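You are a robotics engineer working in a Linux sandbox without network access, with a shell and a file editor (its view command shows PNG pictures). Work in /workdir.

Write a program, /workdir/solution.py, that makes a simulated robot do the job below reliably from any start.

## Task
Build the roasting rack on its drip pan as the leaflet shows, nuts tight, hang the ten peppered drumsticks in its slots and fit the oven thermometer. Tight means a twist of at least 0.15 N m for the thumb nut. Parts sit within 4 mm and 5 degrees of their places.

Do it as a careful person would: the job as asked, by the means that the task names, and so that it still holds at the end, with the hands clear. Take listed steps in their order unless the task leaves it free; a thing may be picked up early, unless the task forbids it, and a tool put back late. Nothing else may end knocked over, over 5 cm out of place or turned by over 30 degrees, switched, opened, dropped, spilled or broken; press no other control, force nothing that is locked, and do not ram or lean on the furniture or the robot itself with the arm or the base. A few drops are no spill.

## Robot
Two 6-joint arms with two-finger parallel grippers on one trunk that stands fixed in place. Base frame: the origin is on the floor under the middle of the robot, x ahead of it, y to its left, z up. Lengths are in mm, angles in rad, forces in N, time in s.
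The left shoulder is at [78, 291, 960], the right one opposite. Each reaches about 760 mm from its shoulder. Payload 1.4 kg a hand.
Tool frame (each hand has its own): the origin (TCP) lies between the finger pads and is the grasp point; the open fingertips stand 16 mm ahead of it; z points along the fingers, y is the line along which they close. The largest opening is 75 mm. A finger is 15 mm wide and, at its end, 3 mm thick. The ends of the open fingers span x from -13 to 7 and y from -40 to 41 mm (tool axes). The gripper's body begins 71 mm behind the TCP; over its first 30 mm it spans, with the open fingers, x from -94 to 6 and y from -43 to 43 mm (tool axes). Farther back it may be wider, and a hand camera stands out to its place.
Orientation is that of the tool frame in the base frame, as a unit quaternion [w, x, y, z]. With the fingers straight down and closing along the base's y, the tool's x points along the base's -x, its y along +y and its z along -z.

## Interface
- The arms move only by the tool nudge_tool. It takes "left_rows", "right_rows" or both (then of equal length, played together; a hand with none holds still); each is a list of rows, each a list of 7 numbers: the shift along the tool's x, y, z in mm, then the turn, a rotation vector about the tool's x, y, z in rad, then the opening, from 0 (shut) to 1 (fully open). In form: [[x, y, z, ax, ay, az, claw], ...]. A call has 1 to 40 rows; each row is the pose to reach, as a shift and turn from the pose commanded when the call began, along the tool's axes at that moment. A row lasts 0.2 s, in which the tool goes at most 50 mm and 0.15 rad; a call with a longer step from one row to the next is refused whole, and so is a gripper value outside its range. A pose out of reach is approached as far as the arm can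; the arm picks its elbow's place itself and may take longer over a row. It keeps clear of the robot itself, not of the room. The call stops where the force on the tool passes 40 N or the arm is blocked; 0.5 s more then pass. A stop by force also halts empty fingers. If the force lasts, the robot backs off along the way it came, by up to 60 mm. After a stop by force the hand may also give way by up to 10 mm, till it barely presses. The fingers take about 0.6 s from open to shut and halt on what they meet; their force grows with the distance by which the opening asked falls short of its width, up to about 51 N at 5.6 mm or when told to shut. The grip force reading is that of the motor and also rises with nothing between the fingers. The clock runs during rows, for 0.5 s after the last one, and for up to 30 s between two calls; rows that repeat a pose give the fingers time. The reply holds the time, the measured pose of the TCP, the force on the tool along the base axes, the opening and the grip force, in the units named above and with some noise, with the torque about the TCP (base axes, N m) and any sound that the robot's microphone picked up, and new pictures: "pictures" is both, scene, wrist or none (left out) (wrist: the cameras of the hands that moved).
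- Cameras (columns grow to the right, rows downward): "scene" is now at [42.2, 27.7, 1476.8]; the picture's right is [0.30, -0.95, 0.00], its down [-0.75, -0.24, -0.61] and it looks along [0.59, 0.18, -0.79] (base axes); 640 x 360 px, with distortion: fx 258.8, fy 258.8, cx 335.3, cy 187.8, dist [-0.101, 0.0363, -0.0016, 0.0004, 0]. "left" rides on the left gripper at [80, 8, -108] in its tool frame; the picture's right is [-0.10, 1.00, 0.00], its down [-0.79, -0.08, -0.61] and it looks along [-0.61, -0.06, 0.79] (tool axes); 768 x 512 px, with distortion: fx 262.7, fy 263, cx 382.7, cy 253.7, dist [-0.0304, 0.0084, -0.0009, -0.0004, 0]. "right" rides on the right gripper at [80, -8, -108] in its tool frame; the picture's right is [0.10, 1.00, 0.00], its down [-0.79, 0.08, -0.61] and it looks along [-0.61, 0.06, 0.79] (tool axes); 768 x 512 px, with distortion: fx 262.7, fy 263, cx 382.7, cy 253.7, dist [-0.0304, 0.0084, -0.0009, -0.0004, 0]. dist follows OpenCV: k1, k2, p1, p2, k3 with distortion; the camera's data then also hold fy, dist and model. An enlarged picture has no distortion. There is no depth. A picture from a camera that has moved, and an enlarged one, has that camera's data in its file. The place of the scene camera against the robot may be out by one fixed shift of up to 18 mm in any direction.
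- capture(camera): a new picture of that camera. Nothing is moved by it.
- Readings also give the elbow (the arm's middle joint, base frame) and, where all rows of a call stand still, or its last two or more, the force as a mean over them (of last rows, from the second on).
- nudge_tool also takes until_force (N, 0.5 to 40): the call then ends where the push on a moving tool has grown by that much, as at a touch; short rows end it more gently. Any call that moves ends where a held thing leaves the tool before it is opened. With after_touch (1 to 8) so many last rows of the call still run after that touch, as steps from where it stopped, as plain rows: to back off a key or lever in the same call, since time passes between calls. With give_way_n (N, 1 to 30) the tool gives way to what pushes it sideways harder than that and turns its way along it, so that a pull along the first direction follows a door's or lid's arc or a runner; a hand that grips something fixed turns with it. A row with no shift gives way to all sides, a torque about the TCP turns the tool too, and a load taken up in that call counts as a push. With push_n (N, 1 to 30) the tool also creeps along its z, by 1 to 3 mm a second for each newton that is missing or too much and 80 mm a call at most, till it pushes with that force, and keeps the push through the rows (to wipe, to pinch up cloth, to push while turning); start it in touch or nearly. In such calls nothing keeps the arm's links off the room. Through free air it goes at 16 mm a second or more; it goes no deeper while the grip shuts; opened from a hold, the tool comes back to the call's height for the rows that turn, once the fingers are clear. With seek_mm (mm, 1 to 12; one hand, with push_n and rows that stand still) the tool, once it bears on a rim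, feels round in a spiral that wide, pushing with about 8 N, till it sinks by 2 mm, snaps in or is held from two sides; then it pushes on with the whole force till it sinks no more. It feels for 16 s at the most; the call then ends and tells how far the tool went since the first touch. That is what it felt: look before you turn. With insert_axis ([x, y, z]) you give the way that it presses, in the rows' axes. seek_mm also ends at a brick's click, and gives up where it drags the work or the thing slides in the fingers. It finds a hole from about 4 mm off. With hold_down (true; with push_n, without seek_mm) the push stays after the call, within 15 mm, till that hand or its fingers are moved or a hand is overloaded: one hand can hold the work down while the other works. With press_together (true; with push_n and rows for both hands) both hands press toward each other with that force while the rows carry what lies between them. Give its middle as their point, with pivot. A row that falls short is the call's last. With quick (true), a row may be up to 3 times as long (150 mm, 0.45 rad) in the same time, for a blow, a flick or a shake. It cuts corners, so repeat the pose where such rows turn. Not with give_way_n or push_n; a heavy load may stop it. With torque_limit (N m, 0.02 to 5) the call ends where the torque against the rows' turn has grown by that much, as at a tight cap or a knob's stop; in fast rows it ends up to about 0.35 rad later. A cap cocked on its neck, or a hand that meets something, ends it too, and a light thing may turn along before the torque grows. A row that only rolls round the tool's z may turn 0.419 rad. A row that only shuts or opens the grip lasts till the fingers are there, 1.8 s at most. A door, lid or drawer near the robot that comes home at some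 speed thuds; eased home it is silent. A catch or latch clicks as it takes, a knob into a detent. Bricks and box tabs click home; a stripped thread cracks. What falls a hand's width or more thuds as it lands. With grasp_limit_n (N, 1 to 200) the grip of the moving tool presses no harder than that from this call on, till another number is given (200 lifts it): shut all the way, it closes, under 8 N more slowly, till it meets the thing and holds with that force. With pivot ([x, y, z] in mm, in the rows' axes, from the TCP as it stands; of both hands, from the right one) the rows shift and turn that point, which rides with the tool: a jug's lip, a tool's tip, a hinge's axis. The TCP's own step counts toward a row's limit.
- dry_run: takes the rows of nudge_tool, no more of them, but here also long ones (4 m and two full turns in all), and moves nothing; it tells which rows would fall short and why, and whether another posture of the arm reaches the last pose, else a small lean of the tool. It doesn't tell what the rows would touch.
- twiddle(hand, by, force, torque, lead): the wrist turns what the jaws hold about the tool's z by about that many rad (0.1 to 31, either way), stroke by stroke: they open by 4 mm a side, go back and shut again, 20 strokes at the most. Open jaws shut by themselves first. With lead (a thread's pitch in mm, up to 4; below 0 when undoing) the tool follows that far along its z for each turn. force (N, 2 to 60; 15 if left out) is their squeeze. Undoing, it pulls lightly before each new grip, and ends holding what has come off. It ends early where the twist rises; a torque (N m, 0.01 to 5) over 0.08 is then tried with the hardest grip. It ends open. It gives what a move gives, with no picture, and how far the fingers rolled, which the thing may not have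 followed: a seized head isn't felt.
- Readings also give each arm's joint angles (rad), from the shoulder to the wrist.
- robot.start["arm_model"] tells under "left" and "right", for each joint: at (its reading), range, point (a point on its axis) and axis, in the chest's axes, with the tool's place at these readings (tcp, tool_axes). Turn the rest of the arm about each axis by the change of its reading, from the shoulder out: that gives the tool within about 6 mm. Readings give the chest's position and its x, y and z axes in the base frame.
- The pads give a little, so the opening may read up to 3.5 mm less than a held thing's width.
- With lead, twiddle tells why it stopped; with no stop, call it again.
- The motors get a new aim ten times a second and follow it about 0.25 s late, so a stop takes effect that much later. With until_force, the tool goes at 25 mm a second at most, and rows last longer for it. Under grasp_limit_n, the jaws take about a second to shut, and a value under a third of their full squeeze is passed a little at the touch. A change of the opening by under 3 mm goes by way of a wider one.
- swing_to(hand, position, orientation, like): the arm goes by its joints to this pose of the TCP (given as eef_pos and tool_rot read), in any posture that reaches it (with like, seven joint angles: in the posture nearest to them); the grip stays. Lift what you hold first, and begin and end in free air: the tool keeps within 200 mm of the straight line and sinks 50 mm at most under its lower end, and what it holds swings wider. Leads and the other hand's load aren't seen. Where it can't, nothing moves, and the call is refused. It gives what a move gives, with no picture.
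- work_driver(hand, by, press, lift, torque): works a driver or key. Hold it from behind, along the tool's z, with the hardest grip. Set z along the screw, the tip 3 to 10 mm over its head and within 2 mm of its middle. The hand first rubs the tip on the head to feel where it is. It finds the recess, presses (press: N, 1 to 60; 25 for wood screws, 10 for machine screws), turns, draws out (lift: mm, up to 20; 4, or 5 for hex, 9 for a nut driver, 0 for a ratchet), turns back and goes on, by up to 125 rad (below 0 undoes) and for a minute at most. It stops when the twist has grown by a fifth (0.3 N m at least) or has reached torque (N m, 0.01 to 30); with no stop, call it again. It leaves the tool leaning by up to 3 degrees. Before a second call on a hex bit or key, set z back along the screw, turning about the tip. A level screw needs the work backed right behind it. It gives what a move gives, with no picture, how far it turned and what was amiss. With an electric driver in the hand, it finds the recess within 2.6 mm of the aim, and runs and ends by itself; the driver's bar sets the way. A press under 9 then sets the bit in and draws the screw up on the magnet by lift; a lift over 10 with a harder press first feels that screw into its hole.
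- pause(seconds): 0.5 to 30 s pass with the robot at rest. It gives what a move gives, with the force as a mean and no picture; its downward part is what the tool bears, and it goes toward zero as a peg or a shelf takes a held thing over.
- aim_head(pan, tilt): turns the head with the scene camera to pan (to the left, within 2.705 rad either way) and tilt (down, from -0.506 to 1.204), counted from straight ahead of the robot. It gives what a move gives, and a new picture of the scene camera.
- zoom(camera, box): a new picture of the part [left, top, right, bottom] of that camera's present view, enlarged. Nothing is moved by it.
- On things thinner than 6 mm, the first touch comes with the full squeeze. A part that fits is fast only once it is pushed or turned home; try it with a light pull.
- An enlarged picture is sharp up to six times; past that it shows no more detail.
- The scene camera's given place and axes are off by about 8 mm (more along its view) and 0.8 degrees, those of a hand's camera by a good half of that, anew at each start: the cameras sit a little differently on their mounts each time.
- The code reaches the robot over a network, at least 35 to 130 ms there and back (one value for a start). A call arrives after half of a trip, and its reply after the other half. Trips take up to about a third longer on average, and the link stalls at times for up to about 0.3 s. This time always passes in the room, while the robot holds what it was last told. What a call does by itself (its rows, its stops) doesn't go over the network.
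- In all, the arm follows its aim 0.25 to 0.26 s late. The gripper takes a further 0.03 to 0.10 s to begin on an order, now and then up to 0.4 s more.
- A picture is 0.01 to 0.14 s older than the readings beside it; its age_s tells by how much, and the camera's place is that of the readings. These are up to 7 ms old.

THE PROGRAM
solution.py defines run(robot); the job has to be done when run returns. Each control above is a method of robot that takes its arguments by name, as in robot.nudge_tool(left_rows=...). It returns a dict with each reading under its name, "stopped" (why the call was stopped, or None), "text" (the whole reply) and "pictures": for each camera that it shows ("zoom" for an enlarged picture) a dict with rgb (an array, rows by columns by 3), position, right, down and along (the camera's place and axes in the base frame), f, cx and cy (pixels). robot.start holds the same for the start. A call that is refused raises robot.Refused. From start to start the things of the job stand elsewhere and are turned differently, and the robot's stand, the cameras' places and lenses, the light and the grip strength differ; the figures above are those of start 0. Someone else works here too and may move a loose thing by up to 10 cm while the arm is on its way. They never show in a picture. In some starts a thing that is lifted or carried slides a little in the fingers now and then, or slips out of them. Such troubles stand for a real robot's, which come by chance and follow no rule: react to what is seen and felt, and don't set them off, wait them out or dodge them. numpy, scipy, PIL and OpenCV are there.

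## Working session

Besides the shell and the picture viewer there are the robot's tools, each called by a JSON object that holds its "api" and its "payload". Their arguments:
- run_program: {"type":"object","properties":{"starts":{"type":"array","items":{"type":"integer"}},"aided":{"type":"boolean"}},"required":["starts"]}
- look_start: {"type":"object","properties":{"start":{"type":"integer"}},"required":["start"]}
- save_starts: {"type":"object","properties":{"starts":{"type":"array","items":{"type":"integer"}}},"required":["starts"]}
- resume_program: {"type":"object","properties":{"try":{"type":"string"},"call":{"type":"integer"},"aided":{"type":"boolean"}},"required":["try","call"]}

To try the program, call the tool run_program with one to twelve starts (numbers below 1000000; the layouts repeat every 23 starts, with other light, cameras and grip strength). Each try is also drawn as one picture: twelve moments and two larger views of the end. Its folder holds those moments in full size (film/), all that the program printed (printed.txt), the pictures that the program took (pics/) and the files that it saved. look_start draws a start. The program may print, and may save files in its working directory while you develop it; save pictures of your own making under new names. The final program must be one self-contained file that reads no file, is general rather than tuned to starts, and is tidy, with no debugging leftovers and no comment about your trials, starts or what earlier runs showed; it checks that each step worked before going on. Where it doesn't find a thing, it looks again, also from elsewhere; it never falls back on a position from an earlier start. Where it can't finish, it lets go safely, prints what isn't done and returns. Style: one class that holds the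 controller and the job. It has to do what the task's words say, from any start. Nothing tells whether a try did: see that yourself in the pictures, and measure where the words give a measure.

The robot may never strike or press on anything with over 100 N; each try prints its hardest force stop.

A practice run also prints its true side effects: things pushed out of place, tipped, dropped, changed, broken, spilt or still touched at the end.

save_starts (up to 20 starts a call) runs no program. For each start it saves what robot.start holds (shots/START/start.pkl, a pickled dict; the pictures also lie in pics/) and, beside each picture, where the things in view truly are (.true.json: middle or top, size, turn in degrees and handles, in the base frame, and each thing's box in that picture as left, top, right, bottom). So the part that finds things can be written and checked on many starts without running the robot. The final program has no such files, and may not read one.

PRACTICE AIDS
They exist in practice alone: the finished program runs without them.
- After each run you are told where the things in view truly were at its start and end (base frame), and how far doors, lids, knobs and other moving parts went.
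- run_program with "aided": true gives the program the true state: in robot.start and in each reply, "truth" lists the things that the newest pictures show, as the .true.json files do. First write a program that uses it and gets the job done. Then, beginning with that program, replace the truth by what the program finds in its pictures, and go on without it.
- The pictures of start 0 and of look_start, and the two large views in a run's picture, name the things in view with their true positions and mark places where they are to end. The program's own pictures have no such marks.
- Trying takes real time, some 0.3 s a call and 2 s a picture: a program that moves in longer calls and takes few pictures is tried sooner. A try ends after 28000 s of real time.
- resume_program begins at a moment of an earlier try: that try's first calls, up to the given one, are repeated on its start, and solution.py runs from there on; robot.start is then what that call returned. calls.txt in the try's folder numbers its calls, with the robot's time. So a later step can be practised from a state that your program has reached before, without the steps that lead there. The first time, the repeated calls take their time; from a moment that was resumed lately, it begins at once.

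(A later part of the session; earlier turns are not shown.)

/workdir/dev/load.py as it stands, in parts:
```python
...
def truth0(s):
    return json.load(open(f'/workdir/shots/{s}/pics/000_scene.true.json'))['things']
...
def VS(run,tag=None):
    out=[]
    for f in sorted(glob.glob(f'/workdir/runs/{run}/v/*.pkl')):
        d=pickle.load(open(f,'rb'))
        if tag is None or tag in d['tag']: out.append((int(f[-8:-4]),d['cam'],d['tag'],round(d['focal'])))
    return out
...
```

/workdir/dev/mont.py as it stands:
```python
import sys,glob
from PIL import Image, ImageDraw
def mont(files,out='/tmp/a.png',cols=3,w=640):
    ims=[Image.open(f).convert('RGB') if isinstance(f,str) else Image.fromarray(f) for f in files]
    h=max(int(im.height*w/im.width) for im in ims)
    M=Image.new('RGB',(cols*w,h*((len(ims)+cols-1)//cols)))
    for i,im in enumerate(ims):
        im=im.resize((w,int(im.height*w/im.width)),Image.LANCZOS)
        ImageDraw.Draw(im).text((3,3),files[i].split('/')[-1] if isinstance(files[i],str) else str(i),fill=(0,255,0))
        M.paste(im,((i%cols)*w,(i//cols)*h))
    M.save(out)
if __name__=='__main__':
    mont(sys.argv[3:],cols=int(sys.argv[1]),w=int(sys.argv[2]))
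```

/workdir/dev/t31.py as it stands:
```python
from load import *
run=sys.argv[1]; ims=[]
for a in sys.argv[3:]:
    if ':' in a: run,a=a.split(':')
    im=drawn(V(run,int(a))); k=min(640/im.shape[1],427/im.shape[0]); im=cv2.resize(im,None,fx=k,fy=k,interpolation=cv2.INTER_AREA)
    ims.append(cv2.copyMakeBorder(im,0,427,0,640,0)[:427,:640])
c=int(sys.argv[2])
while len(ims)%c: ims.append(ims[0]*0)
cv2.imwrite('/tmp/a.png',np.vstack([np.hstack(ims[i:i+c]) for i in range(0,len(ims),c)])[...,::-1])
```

```bash
cd /workdir/runs; grep -h "strokes\|stroke idle\|stroke True" 017_start*/log.txt | cut -c1-200 | head -48; for s in 24 39; do echo == $s; sed -n '/STEP thermometer/,$p' 017_start$s/log.txt | grep -v "settle" | cut -c1-190 | head -24; done
```

```text
[242 460s]   strokes left lean 0 from 52 span 186
[272 528s]   stroke idle T5 lag0 a0.9 w38.9 | T3 lag0 a0.5 w38.9 | T4 lag0 a0.6 w38.9 | T10 lag0 a0.8 w38.9 | T9 lag0 a2.1 w38.9 | T5 lag0 a0.1 w38.9 | T8 lag1 a1.3 w38.9 | T8 lag0 a2.9 w38.9 | T9 lag
[444 859s]   stroke True T12 lag1 a0.9 w21.8 | T13 lag0 a1.5 w21.5 | T7 lag1 a0.8 w21.5 | T11 lag1 a0.9 w21.5 | T9 lag1 a1.0 w21.5 | T10 lag1 a0.6 w21.5 | T13 lag1 a1.1 w21.5 | T24 lag2 a0.6 w21.5 | T
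[504 964s]   strokes left lean 40 from 43 span 114
[247 476s]   strokes left lean 40 from 24 span 96
[272 533s]   stroke idle T8 lag-0 a0.7 w39.0 | T8 lag-0 a0.5 w39.0 | T11 lag0 a2.3 w39.0 | T13 lag0 a3.3 w39.0 | T2 lag-0 a2.9 w39.0
[499 970s]   stroke True T48 lag1 a0.5 w21.5
[333 626s]   strokes left lean 50 from 5 span 66
[358 682s]   stroke idle T18 lag-0 a0.4 w39.0 | T7 lag0 a1.0 w39.0 | T7 lag-0 a0.3 w39.0
[369 725s]   strokes left lean 40 from 54 span 138
[396 789s]   stroke idle T9 lag-0 a1.3 w38.9 | T6 lag-0 a0.2 w38.9 | T10 lag0 a0.3 w38.9 | T8 lag-0 a1.5 w38.9 | T7 lag0 a1.4 w38.9 | T4 lag0 a2.3 w38.9 | T4 lag0 a1.0 w38.9
[252 449s]   strokes right lean 0 from 132 span 186
[283 519s]   stroke idle T7 lag0 a0.3 w38.9 | T9 lag0 a1.8 w38.9 | T6 lag0 a1.0 w38.9 | T8 lag0 a2.2 w38.9 | T7 lag0 a1.0 w38.9 | T6 lag0 a0.9 w38.9 | T3 lag0 a1.7 w38.9 | T8 lag0 a1.0 w38.9 | T4 lag0
[454 833s]   stroke True T6 lag1 a1.8 w21.6 | T8 lag1 a2.0 w21.6 | T8 lag1 a1.9 w21.6 | T8 lag0 a2.0 w21.6 | T4 lag0 a1.9 w21.6 | T12 lag0 a0.8 w21.6 | T8 lag1 a1.9 w21.6 | T13 lag1 a2.3 w21.6 | T28 l
[228 397s]   strokes right lean 0 from 125 span 186
[258 462s]   stroke idle T4 lag0 a1.2 w39.1 | T9 lag0 a1.2 w39.1 | T0 lag0 a0.9 w39.1 | T9 lag-0 a1.7 w39.1 | T5 lag-0 a0.8 w39.1 | T3 lag0 a1.5 w39.1 | T2 lag0 a1.7 w39.1 | T4 lag0 a1.5 w39.1 | T3 la
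[440 796s]   stroke True T21 lag1 a0.7 w21.6 | T41 lag3 a0.3 w21.6
[227 392s]   strokes right lean 0 from 131 span 186
[256 454s]   stroke idle T5 lag0 a1.3 w39.0 | T7 lag0 a1.4 w39.0 | T3 lag0 a2.2 w39.0 | T7 lag-0 a2.4 w39.0 | T5 lag0 a1.0 w39.0 | T4 lag0 a1.2 w39.0 | T3 lag0 a1.7 w39.0 | T3 lag0 a0.8 w39.0 | T7 lag
[428 764s]   stroke True T7 lag0 a0.0 w21.2 | T9 lag0 a0.9 w21.2 | T11 lag0 a2.3 w21.2 | T11 lag0 a3.3 w21.2 | T13 lag1 a4.6 w21.2 | T28 lag1 a5.7 w21.2
[502 917s]   strokes left lean 50 from 1 span 54
[254 503s]   strokes left lean 50 from 5 span 65
[275 547s]   stroke idle T8 lag0 a0.6 w39.1 | T10 lag0 a0.5 w39.1 | T7 lag-0 a0.8 w39.1
== 24
[725 1426s] STEP thermometer (0, 0, 866.0)
[725 1426s] PICK right thermometer [ 200.4 -375.1  762. ] t89 y4 at 45.0 d9 h4 l20 r0 -> [-155.  150.  750.] t72 h59 l38 r0
[728 1444s]   site 312 0.63 [  3.3 -12. ] 1.25
[728 1444s] RECOVER <run_path>.Trouble: the mat has been moved ['insist', 'fit', 'fit', 'push_in', 'bring', 'pick_up', 'pick_up', 'close_look', 'close_look', 'look', 'look', 'track_site']
[729 1451s] STEP thermometer (0, 0, 866.0)
[729 1451s] PICK right thermometer [ 189.2 -367.3  762. ] t89 y3 at 45.0 d9 h2 l20 r0 -> [-155.  150.  750.] t72 h59 l38 r0
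[732 1468s]   site 319 0.64 [ 0.4 -0.1] -0.00
[732 1468s]   look right UNMATCHED
[733 1468s]   close True [ 188.6 -366.5  760.7] t90 y2
[739 1484s]   picked True right [ 153.8 -368.7  841.5] F [ 4.2  1.5 -1. ] w 3.5
[739 1484s] RECOVER <run_path>.Trouble: no free way for the right arm ['insist', 'fit', 'fit', 'push_in', 'bring', 'set_down', 'travel', 'route']
[745 1502s] STEP thermometer (0, 0, 866.0)
[745 1502s] PICK right thermometer [ 188.6 -366.5  760.7] t90 y2 at 45.0 d9 h2 l19 r0 -> [-155.  150.  750.] t72 h59 l38 r0
[748 1519s]   site 315 0.64 [ 0.1 -0.1] 0.01
[748 1519s]   look right UNMATCHED
[749 1519s]   close True [ 189.3 -361.7  759.7] t91 y3
[754 1532s]   picked True right [ 154.4 -362.3  829.7] F [-4.4 -0.3 -1.5] w 3.2
[754 1532s] RECOVER <run_path>.Trouble: no free way for the right arm ['insist', 'fit', 'fit', 'push_in', 'bring', 'set_down', 'travel', 'route']
[760 1549s] STEP thermometer (0, 0, 866.0)
[760 1549s] PICK right thermometer [ 189.3 -361.7  759.7] t91 y3 at 45.0 d9 h2 l19 r0 -> [-155.  150.  750.] t72 h59 l38 r0
[763 1566s]   site 323 0.65 [ 0.3 -0.2] -0.04
[763 1566s]   look right UNMATCHED
[764 1566s]   close True [ 192.  -362.4  759.8] t92 y2
[770 1580s]   picked True right [ 158.4 -361.4  804.5] F [-12.1  -0.1  -1.5] w 3.2
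== 39
[741 1385s] STEP thermometer (0, 0, 866.0)
[741 1385s] PICK right thermometer [ 300.7 -423.   762.1] t88 y-18 at 8.0 d11 h-37 l46 r14 -> [-153. -216.  772.] t90 h2 l31 r41
[744 1404s]   site 348 0.79 [0.8 0.4] -0.05
[744 1404s]   look right UNMATCHED
[745 1404s]   close True [ 303.8 -429.2  760.1] t74 y-13
[745 1404s]   picked False right [ 215.7 -387.9  815.2] F [-6.3  0.5  0.2] w 20.2
[745 1404s] RECOVER <run_path>.Trouble: no thermometer is within reach ['insist', 'fit', 'fit', 'push_in', 'bring', 'next_move', 'clearing_move']
[746 1412s] STEP thermometer (0, 0, 866.0)
[746 1412s] RECOVER <run_path>.Trouble: no thermometer is within reach ['insist', 'fit', 'fit', 'push_in', 'bring', 'next_move', 'clearing_move']
[746 1412s] STEP thermometer (0, 0, 866.0)
[746 1412s] RECOVER <run_path>.Trouble: no thermometer is within reach ['insist', 'fit', 'fit', 'push_in', 'bring', 'next_move', 'clearing_move']
[746 1412s] STEP thermometer (0, 0, 866.0)
[746 1412s] RECOVER <run_path>.Trouble: no thermometer is within reach ['insist', 'fit', 'fit', 'push_in', 'bring', 'next_move', 'clearing_move']
[746 1412s] STEP thermometer (0, 0, 866.0)
[746 1412s] RECOVER <run_path>.Trouble: no thermometer is within reach ['insist', 'fit', 'fit', 'push_in', 'bring', 'next_move', 'clearing_move']
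[746 1412s] STEP thermometer (0, 0, 866.0)
[746 1412s] RECOVER <run_path>.Trouble: no thermometer is within reach ['insist', 'fit', 'fit', 'push_in', 'bring', 'next_move', 'clearing_move']
[746 1412s] STEP thermometer (0, 0, 866.0)
[746 1412s] RECOVER <run_path>.Trouble: no thermometer is within reach ['insist', 'fit', 'fit', 'push_in', 'bring', 'next_move', 'clearing_move']
[746 1412s] STEP thermometer (0, 0, 866.0)
[746 1412s] RECOVER <run_path>.Trouble: no thermometer is within reach ['insist', 'fit', 'fit', 'push_in', 'bring', 'next_move', 'clearing_move']
[746 1412s] PHASE FAILED all no thermometer is within reach
[749 1414s]   fitted plate scene 162 0.96 [  0.1   0.  906.6] off [ 0.1  0.  -0.4] [ 0. -0. -0.] TRUE [([0.0, 1.0, 919.0], -90.0, 0)]
[752 1416s]   fitted nut scene 70 0.97 [142.7  44.  912.5] off [-0.3 -1.  -0.8] [ 0. -0.  0.] TRUE []
```

```bash
cd /workdir/dev; python - <<'E'
from load import *
for n in range(20):
    print(n,[(t['name'][:6],t['centre'],t['yaw'],t['tilt']) for t in truth0(n) if 'therm' in t['name'] or 'nut' in t['name']])
print(set(t['name'] for t in truth0(0)))
print(VS('017_start39')[-14:])
E
ls ../shots; python t31.py 017_start39 2 743 745 017_start24:731 733 017_start33:534 536
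```

```text
0 [('oven t', [635.0, -286.0, 784.0], -63.0, 163)]
1 [('oven t', [609.0, -346.0, 762.0], 93.0, 90)]
2 [('oven t', [635.0, -196.0, 758.0], -168.0, 65)]
3 [('oven t', [619.0, -311.0, 758.0], 84.0, 65)]
4 [('oven t', [530.0, -255.0, 772.0], -51.0, 90)]
5 [('oven t', [289.0, -444.0, 780.0], 160.0, 180)]
6 [('oven t', [541.0, -346.0, 772.0], 150.0, 90)]
7 [('oven t', [269.0, -222.0, 772.0], 85.0, 90)]
8 [('oven t', [669.0, -457.0, 780.0], -22.0, 180)]
9 [('oven t', [657.0, -372.0, 758.0], -72.0, 65)]
10 [('oven t', [781.0, -470.0, 780.0], 154.0, 180)]
11 [('oven t', [324.0, -424.0, 762.0], -68.0, 90)]
12 [('oven t', [326.0, -383.0, 772.0], 160.0, 90)]
13 [('oven t', [496.0, -505.0, 780.0], -123.0, 180)]
14 [('oven t', [269.0, -382.0, 758.0], 86.0, 65)]
15 [('oven t', [571.0, -380.0, 772.0], -114.0, 90)]
16 [('oven t', [766.0, -437.0, 752.0], -114.0, 73)]
17 [('oven t', [683.0, -329.0, 784.0], 145.0, 160)]
18 [('oven t', [606.0, -130.0, 762.0], 46.0, 90)]
19 [('oven t', [670.0, -356.0, 758.0], 7.0, 65)]
{'rack leg', 'slotted plate', 'chicken drumstick', 'oven thermometer'}
[(760, 'scene', 'thermometer', 680), (761, 'scene', 'thermometer', 1256), (763, 'scene', 'thermometer', 680), (764, 'scene', 'thermometer', 1254), (766, 'scene', 'thermometer', 680), (767, 'scene', 'thermometer', 1254), (769, 'scene', 'thermometer', 680), (770, 'scene', 'thermometer', 1248), (772, 'scene', 'thermometer', 680), (773, 'scene', 'thermometer', 1256), (775, 'scene', 'thermometer', 680), (776, 'scene', 'thermometer', 1257), (778, 'right', 'thermometer', 263), (779, 'right', 'thermometer', 701)]
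0
1
10
11
12
13
14
15
16
17
18
19
2
3
4
5
6
7
8
9
```

View /tmp/a.png

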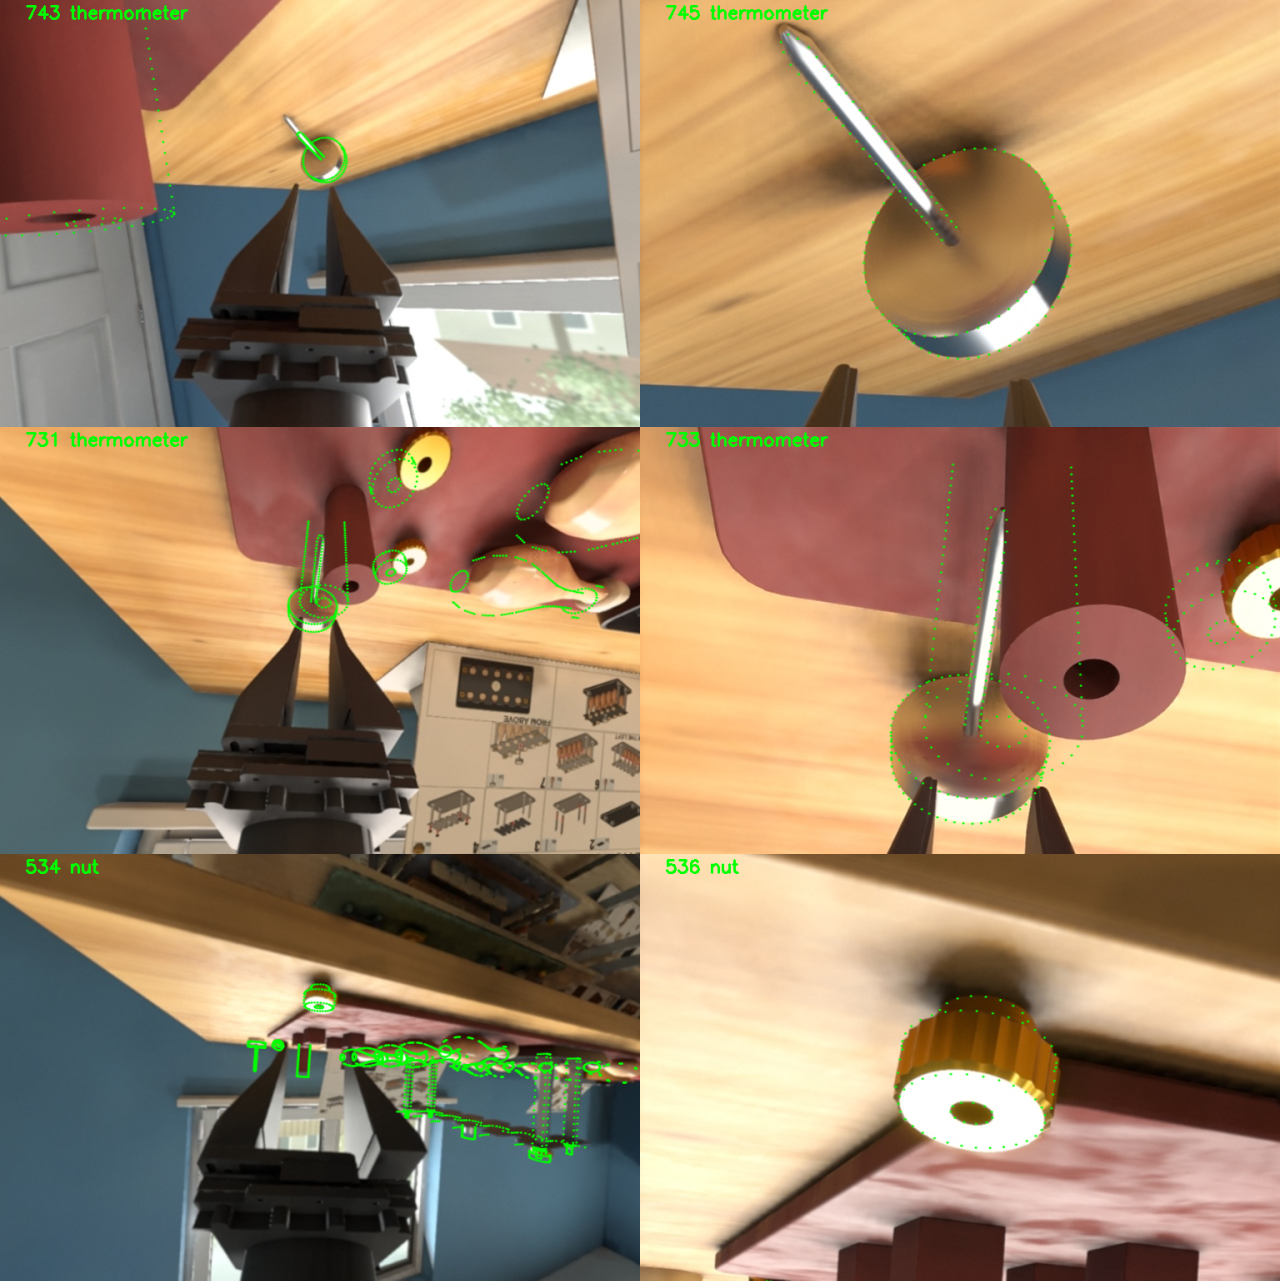

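```bash
cd /workdir/runs; grep -l "mat has been" */log.txt; for d in 0*/; do f=$d/log.txt; [ -f $f ] && awk -v d=$d '/  site /{n++; if(n>1){s=$0; gsub(/[\[\]]/," ",s); split(s,a," "); if(a[6]^2+a[7]^2>49) print d,$0}} /close False/{print d,$0} /no longer/{print d,substr($0,1,90)}' $f; done | head -40; ls -d 0* | cut -c1-3 | uniq -c | tr '\n' ' '; cat 017_start24/printed.txt | head -20
```

```text
017_start24/log.txt
010_start1/     raise Trouble("a %s is no longer where it was" % kind.name)
010_start1/ <run_path>.Trouble: a leg is no longer where it was
014_start30/ [138 266s] RECOVER <run_path>.Trouble: a leg is no longer where it was ['insist', 'fit', '
014_start34/ [262 448s] RECOVER <run_path>.Trouble: a plate is no longer where it was ['insist', 'fit',
014_start41/ [43 91s] RECOVER <run_path>.Trouble: a leg is no longer where it was ['insist', 'fit', 'fi
014_start41/ [100 212s] RECOVER <run_path>.Trouble: a leg is no longer where it was ['insist', 'fit', '
014_start41/ [157 337s] RECOVER <run_path>.Trouble: a leg is no longer where it was ['insist', 'fit', '
014_start41/ [198 424s] RECOVER <run_path>.Trouble: a leg is no longer where it was ['insist', 'fit', '
017_start23/ [609 1183s] RECOVER <run_path>.Trouble: a drumstick is no longer where it was ['insist', '
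017_start23/ [702 1344s] RECOVER <run_path>.Trouble: a drumstick is no longer where it was ['insist', '
017_start24/ [602 1176s] RECOVER <run_path>.Trouble: a drumstick is no longer where it was ['insist', '
017_start24/ [692 1352s] RECOVER <run_path>.Trouble: a drumstick is no longer where it was ['insist', '
017_start24/ [728 1444s]   site 312 0.63 [  3.3 -12. ] 1.25
017_start27/ [174 353s] RECOVER <run_path>.Trouble: a leg is no longer where it was ['insist', 'fit', '
017_start30/ [560 1113s] RECOVER <run_path>.Trouble: a drumstick is no longer where it was ['insist', '
017_start30/ [614 1209s] RECOVER <run_path>.Trouble: a drumstick is no longer where it was ['insist', '
017_start30/ [669 1308s] RECOVER <run_path>.Trouble: a drumstick is no longer where it was ['insist', '
017_start33/ [758 1393s] RECOVER <run_path>.Trouble: a drumstick is no longer where it was ['insist', '
017_start35/ [587 1078s] RECOVER <run_path>.Trouble: a drumstick is no longer where it was ['insist', '
017_start39/ [100 199s]   site 180 0.72 [9.2 3.3] 0.34
017_start40/ [615 1188s] RECOVER <run_path>.Trouble: a drumstick is no longer where it was ['insist', '
017_start40/ [693 1327s] RECOVER <run_path>.Trouble: a drumstick is no longer where it was ['insist', '
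017_start40/ [727 1399s]   site 269 0.63 [ 2.7 -8.9] 1.21
017_start41/ [63 140s] RECOVER <run_path>.Trouble: a leg is no longer where it was ['insist', 'fit', 'f
      1 002       1 003       1 004       2 005       4 006       6 007       1 008       1 009       9 010      10 011       1 012       1 013      12 014       3 015       3 016      12 017 
```

```bash
cd /workdir/runs; for s in 23 39 33; do echo == $s; sed -n '/STEP drumstick/,/STEP thermometer/p' 017_start$s/log.txt | grep "PICK\|hold\|fitted\|RECOV\|PAN" | sed 's/drumstick //; s/np.float64//g; s/\.0,/,/g; s/<run_path>.Trouble://' | cut -c1-175 | head -27; done
```

```text
== 23
[521 1012s] PICK left [ -4.1 228.5 768.2] t92 y-88 at 8.0 d8 h-88 l27 r0 -> [108.  44. 907.] t0 h-45 l29 r0
[533 1038s]   hold 54 0.38 [ 0.6 -0.  -0.7] [-0.1 -0.7  0.1] w 26.7 tilt 0.8
[542 1053s]   fitted left 61 0.62 [106.5  45.8 907.1] off [-1.5  1.3  0.1] [ 0.2 -0.4 -9.1] TRUE [([107, 44, 858.0], -44, 0)]
[542 1053s] PICK left [-143.9  228.4  768.2] t92 y-86 at 8.0 d8 h-86 l27 r0 -> [ 54.  44. 907.] t0 h-82 l29 r0
[554 1078s]   hold 68 0.47 [ 0.4 -0.6  0.2] [-0.3  9.3  0.8] w 26.1 tilt 9.4
[564 1096s]   fitted left 66 0.52 [ 54.8  49.  906.8] off [ 0.8  4.5 -0.2] [-0.6 -0.8  0.6] TRUE [([55, 48, 858.0], -81, 0)]
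[568 1104s]   fitted scene 35 0.80 [ 53.7  47.6 907. ] off [-0.3  3.1  0. ] [-0.3 -0.2  3. ] TRUE [([55, 48, 858.0], -81, 0)]
[568 1104s] RECOVER  a sits 3.1 mm off its place ['insist', 'fit', 'fit', 'hang_drumstick', 'confirm']
[568 1104s] PICK left [ 54.   47.1 827. ] t0 y128 at 8.0 d11 h-75 l29 r0 -> [ 54.  44. 907.] t0 h-82 l29 r0
[581 1126s]   fitted left 61 0.52 [ 54.   45.2 907.2] off [-0.   0.7  0.2] [  0.2  -0.1 -10.6] TRUE [([54, 44, 858.0], -82, 0)]
[581 1126s] PICK left [ 72.8 228.2 768.2] t92 y-95 at 8.0 d8 h-94 l27 r0 -> [  0.  44. 907.] t0 h-90 l29 r0
[592 1148s]   hold 46 0.33 [ 1.9 -0.7 -0. ] [ 1.8 21.3  4. ] w 25.8 tilt 21.4
[601 1164s]   fitted left 78 0.72 [  0.1  48.4 905.6] off [ 0.1  3.9 -1.4] [-3.6 -0.6 -9. ] TRUE [([1, 50, 858.0], -90, 0)]
[605 1173s]   fitted scene 25 0.68 [ -0.5  49.4 907. ] off [-0.5  4.9  0. ] [-0.5 -0.2  6.1] TRUE [([1, 50, 858.0], -90, 0)]
[605 1173s] RECOVER  a sits 4.2 mm off its place ['insist', 'fit', 'fit', 'hang_drumstick', 'confirm']
[605 1173s] PICK left [  0.5  43.4 825.8] t4 y95 at 8.0 d11 h-90 l29 r0 -> [  0.  44. 907.] t0 h-90 l29 r0
[609 1183s] RECOVER  a is no longer where it was ['insist', 'fit', 'fit', 'hang_drumstick', 'bring', 'pick_up', 'pick_up', 'close_look', 'close_look']
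[622 1194s] PICK left [-65.4 228.4 768.2] t92 y-94 at 8.0 d8 h-93 l27 r0 -> [  0.  44. 907.] t0 h-90 l29 r0
[634 1231s]   hold 20 0.14 [-1.1  0.  -6. ] [-0.  -9.5  1.3] w 26.7 tilt 9.6
[644 1249s]   fitted left 63 0.58 [  0.7  70.1 909.7] off [ 0.7 25.6  2.7] [   1.7    1.3 -167.3] TRUE [([2, 37, 858.0], -90, 3)]
[648 1257s]   fitted scene 24 0.65 [  0.4  40.5 907. ] off [ 0.4 -4.  -0. ] [ 0.5 -0.1  3.9] TRUE [([2, 37, 858.0], -90, 3)]
[648 1257s] RECOVER  a sits 4.1 mm off its place ['insist', 'fit', 'fit', 'hang_drumstick', 'confirm']
[660 1262s] PICK left [  0.5  41.1 827. ] t0 y-98 at 8.0 d11 h-90 l29 r0 -> [  0.  44. 907.] t0 h-90 l29 r0
[663 1278s] PICK left [  1.6  68.3 825.4] t2 y-121 at 8.0 d11 h-90 l29 r0 -> [  0.  44. 907.] t0 h-90 l29 r0
[681 1308s]   fitted left 69 0.62 [  0.2  70.7 910.2] off [ 0.2 26.2  3.2] [-0.8 -0.7 17.9] TRUE [([2, 37, 858.0], -90, 2)]
[685 1318s]   fitted scene 33 0.75 [  1.6  65.8 906.3] off [ 1.6 21.3 -0.7] [ -0.4  -3.  -43.4] TRUE [([2, 37, 858.0], -90, 2)]
[685 1318s] RECOVER  a sits 21.4 mm off its place ['insist', 'fit', 'fit', 'hang_drumstick', 'confirm']
== 39
[516 956s] PICK left [-144.1  230.1  768.1] t93 y-86 at 8.0 d8 h-86 l27 r0 -> [108.  44. 907.] t0 h-37 l40 r0
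[527 978s]   hold 40 0.27 [0.4 0.1 6.8] [ 0.2 -4.9  1.1] w 26.8 tilt 5.0
[537 995s]   fitted left 56 0.54 [105.5  43.  907. ] off [-2.5 -1.5 -0. ] [ 0.5 -0.6 -4.6] TRUE [([105, 43, 858.0], -38, 0)]
[541 1003s]   fitted scene 50 0.96 [103.5  42.5 906.9] off [-4.5 -2.  -0.1] [ 0.2 -0.6  5.2] TRUE [([105, 43, 858.0], -38, 0)]
[541 1003s] RECOVER  a sits 2.9 mm off its place ['insist', 'fit', 'fit', 'hang_drumstick', 'confirm']
[541 1003s] PICK left [106.4  43.6 827. ] t1 y-143 at 8.0 d10 h-30 l40 r0 -> [108.  44. 907.] t0 h-37 l40 r0
[556 1029s]   fitted left 51 0.55 [108.4  45.6 907. ] off [ 0.4  1.1 -0. ] [-0.2 -0.3 -6.6] TRUE [([108, 45, 858.0], -38, 0)]
[556 1029s] PICK left [-65.6 230.2 768.2] t93 y-93 at 8.0 d8 h-93 l27 r0 -> [ 54.  44. 907.] t0 h-75 l40 r0
[568 1052s]   hold 44 0.30 [-0.2 -0.2  2.4] [-0.2 -2.2  0.5] w 26.0 tilt 2.4
[578 1068s]   fitted left 68 0.54 [ 55.7  45.1 907. ] off [1.7 0.6 0. ] [ 0.6 -0.3 -8.4] TRUE [([55, 45, 858.0], -74, 0)]
[578 1068s] PICK left [ -3.7 230.4 768. ] t93 y-88 at 8.0 d8 h-88 l27 r0 -> [  0.  44. 907.] t0 h-82 l29 r0
[589 1088s]   hold 54 0.37 [ 1.9 -0.2 -0.3] [-0.6 -0.2  0.9] w 26.8 tilt 0.8
[599 1105s]   fitted left 65 0.55 [  0.6  43.2 907.1] off [ 0.6 -1.3  0.1] [ 0.3 -0.5 -8.9] TRUE [([0, 43, 858.0], -81, 0)]
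[599 1105s] PICK left [ 73.2 230.3 768.1] t93 y-94 at 8.0 d8 h-94 l27 r0 -> [-54.  44. 907.] t0 h-90 l29 r0
[612 1129s]   hold 54 0.38 [ 0.8 -0.3 -0.1] [-0.4 10.4  0.8] w 26.0 tilt 10.5
[620 1142s]   fitted left 65 0.53 [-53.5  48.1 906.7] off [ 0.5  3.6 -0.3] [-0.7 -1.  -2.9] TRUE [([-53, 48, 858.0], -91, 0)]
[624 1150s]   fitted scene 25 0.68 [-54.3  47.6 907. ] off [-0.3  3.1  0. ] [-0.3 -0.2 -0.2] TRUE [([-53, 48, 858.0], -91, 0)]
[624 1150s] RECOVER  a sits 3.1 mm off its place ['insist', 'fit', 'fit', 'hang_drumstick', 'confirm']
[624 1150s] PICK left [-54.1  47.2 827. ] t0 y122 at 8.0 d11 h-90 l29 r0 -> [-54.  44. 907.] t0 h-90 l29 r0
[637 1171s]   fitted left 68 0.57 [-53.6  44.3 907.1] off [ 0.4 -0.2  0.1] [ 0.1 -0.3 -7.1] TRUE [([-54, 44, 858.0], -90, 0)]
[637 1171s] PICK left [131.1 230.8 768.1] t93 y-87 at 8.0 d8 h92 l-17 r-15 -> [-108.   44.  907.] t0 h-90 l20 r0
[652 1210s]   hold 27 0.20 [-9.5  2.   5.8] [ -4.9 -25.2   6.5] w 25.2 tilt 26.0
[662 1228s]   fitted left 30 0.53 [-105.8   45.5  907. ] off [ 2.2  1.  -0. ] [  0.3   0.1 -16.1] TRUE [([-106, 47, 858.0], 72, 0)]
[662 1228s] PICK right [-140.9 -232.8  768.3] t93 y88 at 8.0 d8 h88 l26 r0 -> [108. -44. 907.] t0 h52 l40 r0
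[677 1262s]   hold 46 0.32 [ 0.3 -0.2  5.9] [ 0.1 -5.5  0.1] w 26.8 tilt 6.1
[687 1279s]   fitted right 60 0.50 [107.1 -44.3 907. ] off [-0.9  0.2  0. ] [ 0.1  0.2 -1.1] TRUE [([108, -44, 858.0], 55, 0)]
[691 1286s]   fitted scene 47 0.92 [106.7 -45.  907. ] off [-1.3 -0.5 -0. ] [ 0.  -0.3 -3.5] TRUE [([108, -44, 858.0], 55, 0)]
== 33
[552 991s] PICK left [-143.9  230.4  768.2] t93 y-86 at 8.0 d8 h-86 l26 r0 -> [108.  44. 907.] t0 h-37 l40 r0
[564 1017s]   hold 51 0.34 [-1.1 -0.   3.6] [-0.5 -6.2  0.3] w 26.2 tilt 6.4
[574 1035s]   fitted left 60 0.54 [105.6  45.1 906.8] off [-2.4  0.6 -0.2] [ 0.5 -0.7 -3.2] TRUE [([105, 45, 858.0], -37, 0)]
[574 1035s] PICK left [-65.2 230.5 768.3] t93 y-94 at 8.0 d8 h-93 l27 r0 -> [ 54.  44. 907.] t0 h-75 l40 r0
[585 1057s]   hold 38 0.26 [-3.  -0.5  3.2] [ 0.9 -5.6  2.1] w 26.2 tilt 5.7
[595 1074s]   fitted left 77 0.58 [ 52.9  47.3 906.7] off [-1.1  2.8 -0.3] [-0.2 -0.9  2.1] TRUE [([53, 48, 858.0], -73, 0)]
[599 1082s]   fitted scene 34 0.76 [ 51.5  45.1 907. ] off [-2.5  0.6 -0. ] [-0.  -0.4 -6.8] TRUE [([53, 48, 858.0], -73, 0)]
[599 1082s] PICK left [ -3.4 230.6 768.2] t93 y-88 at 8.0 d8 h-88 l27 r0 -> [  0.  44. 907.] t0 h-82 l29 r0
[611 1107s]   hold 52 0.35 [-0.2 -0.3  0. ] [-0.8  4.8  1.4] w 26.2 tilt 5.1
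[620 1122s]   fitted left 72 0.57 [  0.3  46.8 907.2] off [0.3 2.3 0.2] [  0.4  -0.7 -16.6] TRUE [([1, 46, 858.0], -83, 0)]
[620 1122s] PICK left [ 73.6 230.4 768.2] t93 y-94 at 8.0 d8 h-94 l27 r0 -> [-54.  44. 907.] t0 h-90 l29 r0
[631 1143s]   hold 63 0.43 [ 0.4 -0.5  1.4] [ 1.1 10.   3.2] w 26.4 tilt 10.2
[641 1160s]   fitted left 64 0.49 [-54.9  47.5 906.8] off [-0.9  3.  -0.2] [-0.5 -0.7 -0.9] TRUE [([-54, 48, 858.0], -95, 0)]
[645 1169s]   fitted scene 23 0.62 [-55.3  46.6 907. ] off [-1.3  2.1  0. ] [-0.2 -0.2 -0.4] TRUE [([-54, 48, 858.0], -95, 0)]
[645 1169s] PICK left [131.8 230.7 768.2] t93 y-87 at 8.0 d8 h92 l-17 r-15 -> [-108.   44.  907.] t0 h-90 l29 r0
[658 1203s]   hold 32 0.22 [-5.   1.6  3.3] [ -4.2 -27.9   6.5] w 25.2 tilt 28.4
[667 1220s]   fitted left 40 0.70 [-109.    44.5  906.1] off [-1.   0.  -0.9] [  0.5   0.6 -12.4] TRUE [([-109, 46, 858.0], 71, 0)]
[667 1220s] PICK right [-141.3 -233.3  768.3] t93 y88 at 8.0 d8 h88 l27 r0 -> [108. -44. 907.] t0 h59 l40 r0
[680 1252s]   hold 42 0.28 [ 1.7 -0.2  4.4] [-0.3 -2.8  1. ] w 26.2 tilt 3.0
[690 1267s]   fitted right 63 0.50 [112.7 -45.4 906.6] off [ 4.7 -0.9 -0.4] [ 0.6  0.5 -0.3] TRUE [([108, -46, 858.0], 61, 0)]
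[694 1277s]   fitted scene 46 0.88 [106.8 -47.2 907. ] off [-1.2 -2.7  0. ] [ 0.2 -0.3 -2.2] TRUE [([108, -46, 858.0], 61, 0)]
[694 1277s] RECOVER  a sits 2.9 mm off its place ['insist', 'fit', 'fit', 'hang_drumstick', 'confirm']
[694 1277s] PICK right [107.2 -46.8 827. ] t0 y-144 at 8.0 d10 h59 l40 r0 -> [108. -44. 907.] t0 h59 l40 r0
[710 1306s]   fitted right 73 0.58 [107.8 -44.7 907. ] off [-0.2 -0.2  0. ] [-0.1  0.5 -2.5] TRUE [([108, -44, 858.0], 61, 0)]
[710 1306s] PICK right [  -4.6 -232.9  768.2] t93 y87 at 8.0 d8 h87 l26 r0 -> [ 54. -44. 907.] t0 h67 l29 r0
[721 1327s]   hold 48 0.33 [ 1.1 -0.1  2.1] [-0.5  2.7  0.7] w 25.9 tilt 2.8
[729 1338s]   fitted right 67 0.54 [ 53.2 -46.1 907. ] off [-0.8 -1.6  0. ] [ 0.2  0.5 -1.4] TRUE [([53, -46, 858.0], 65, 0)]
```

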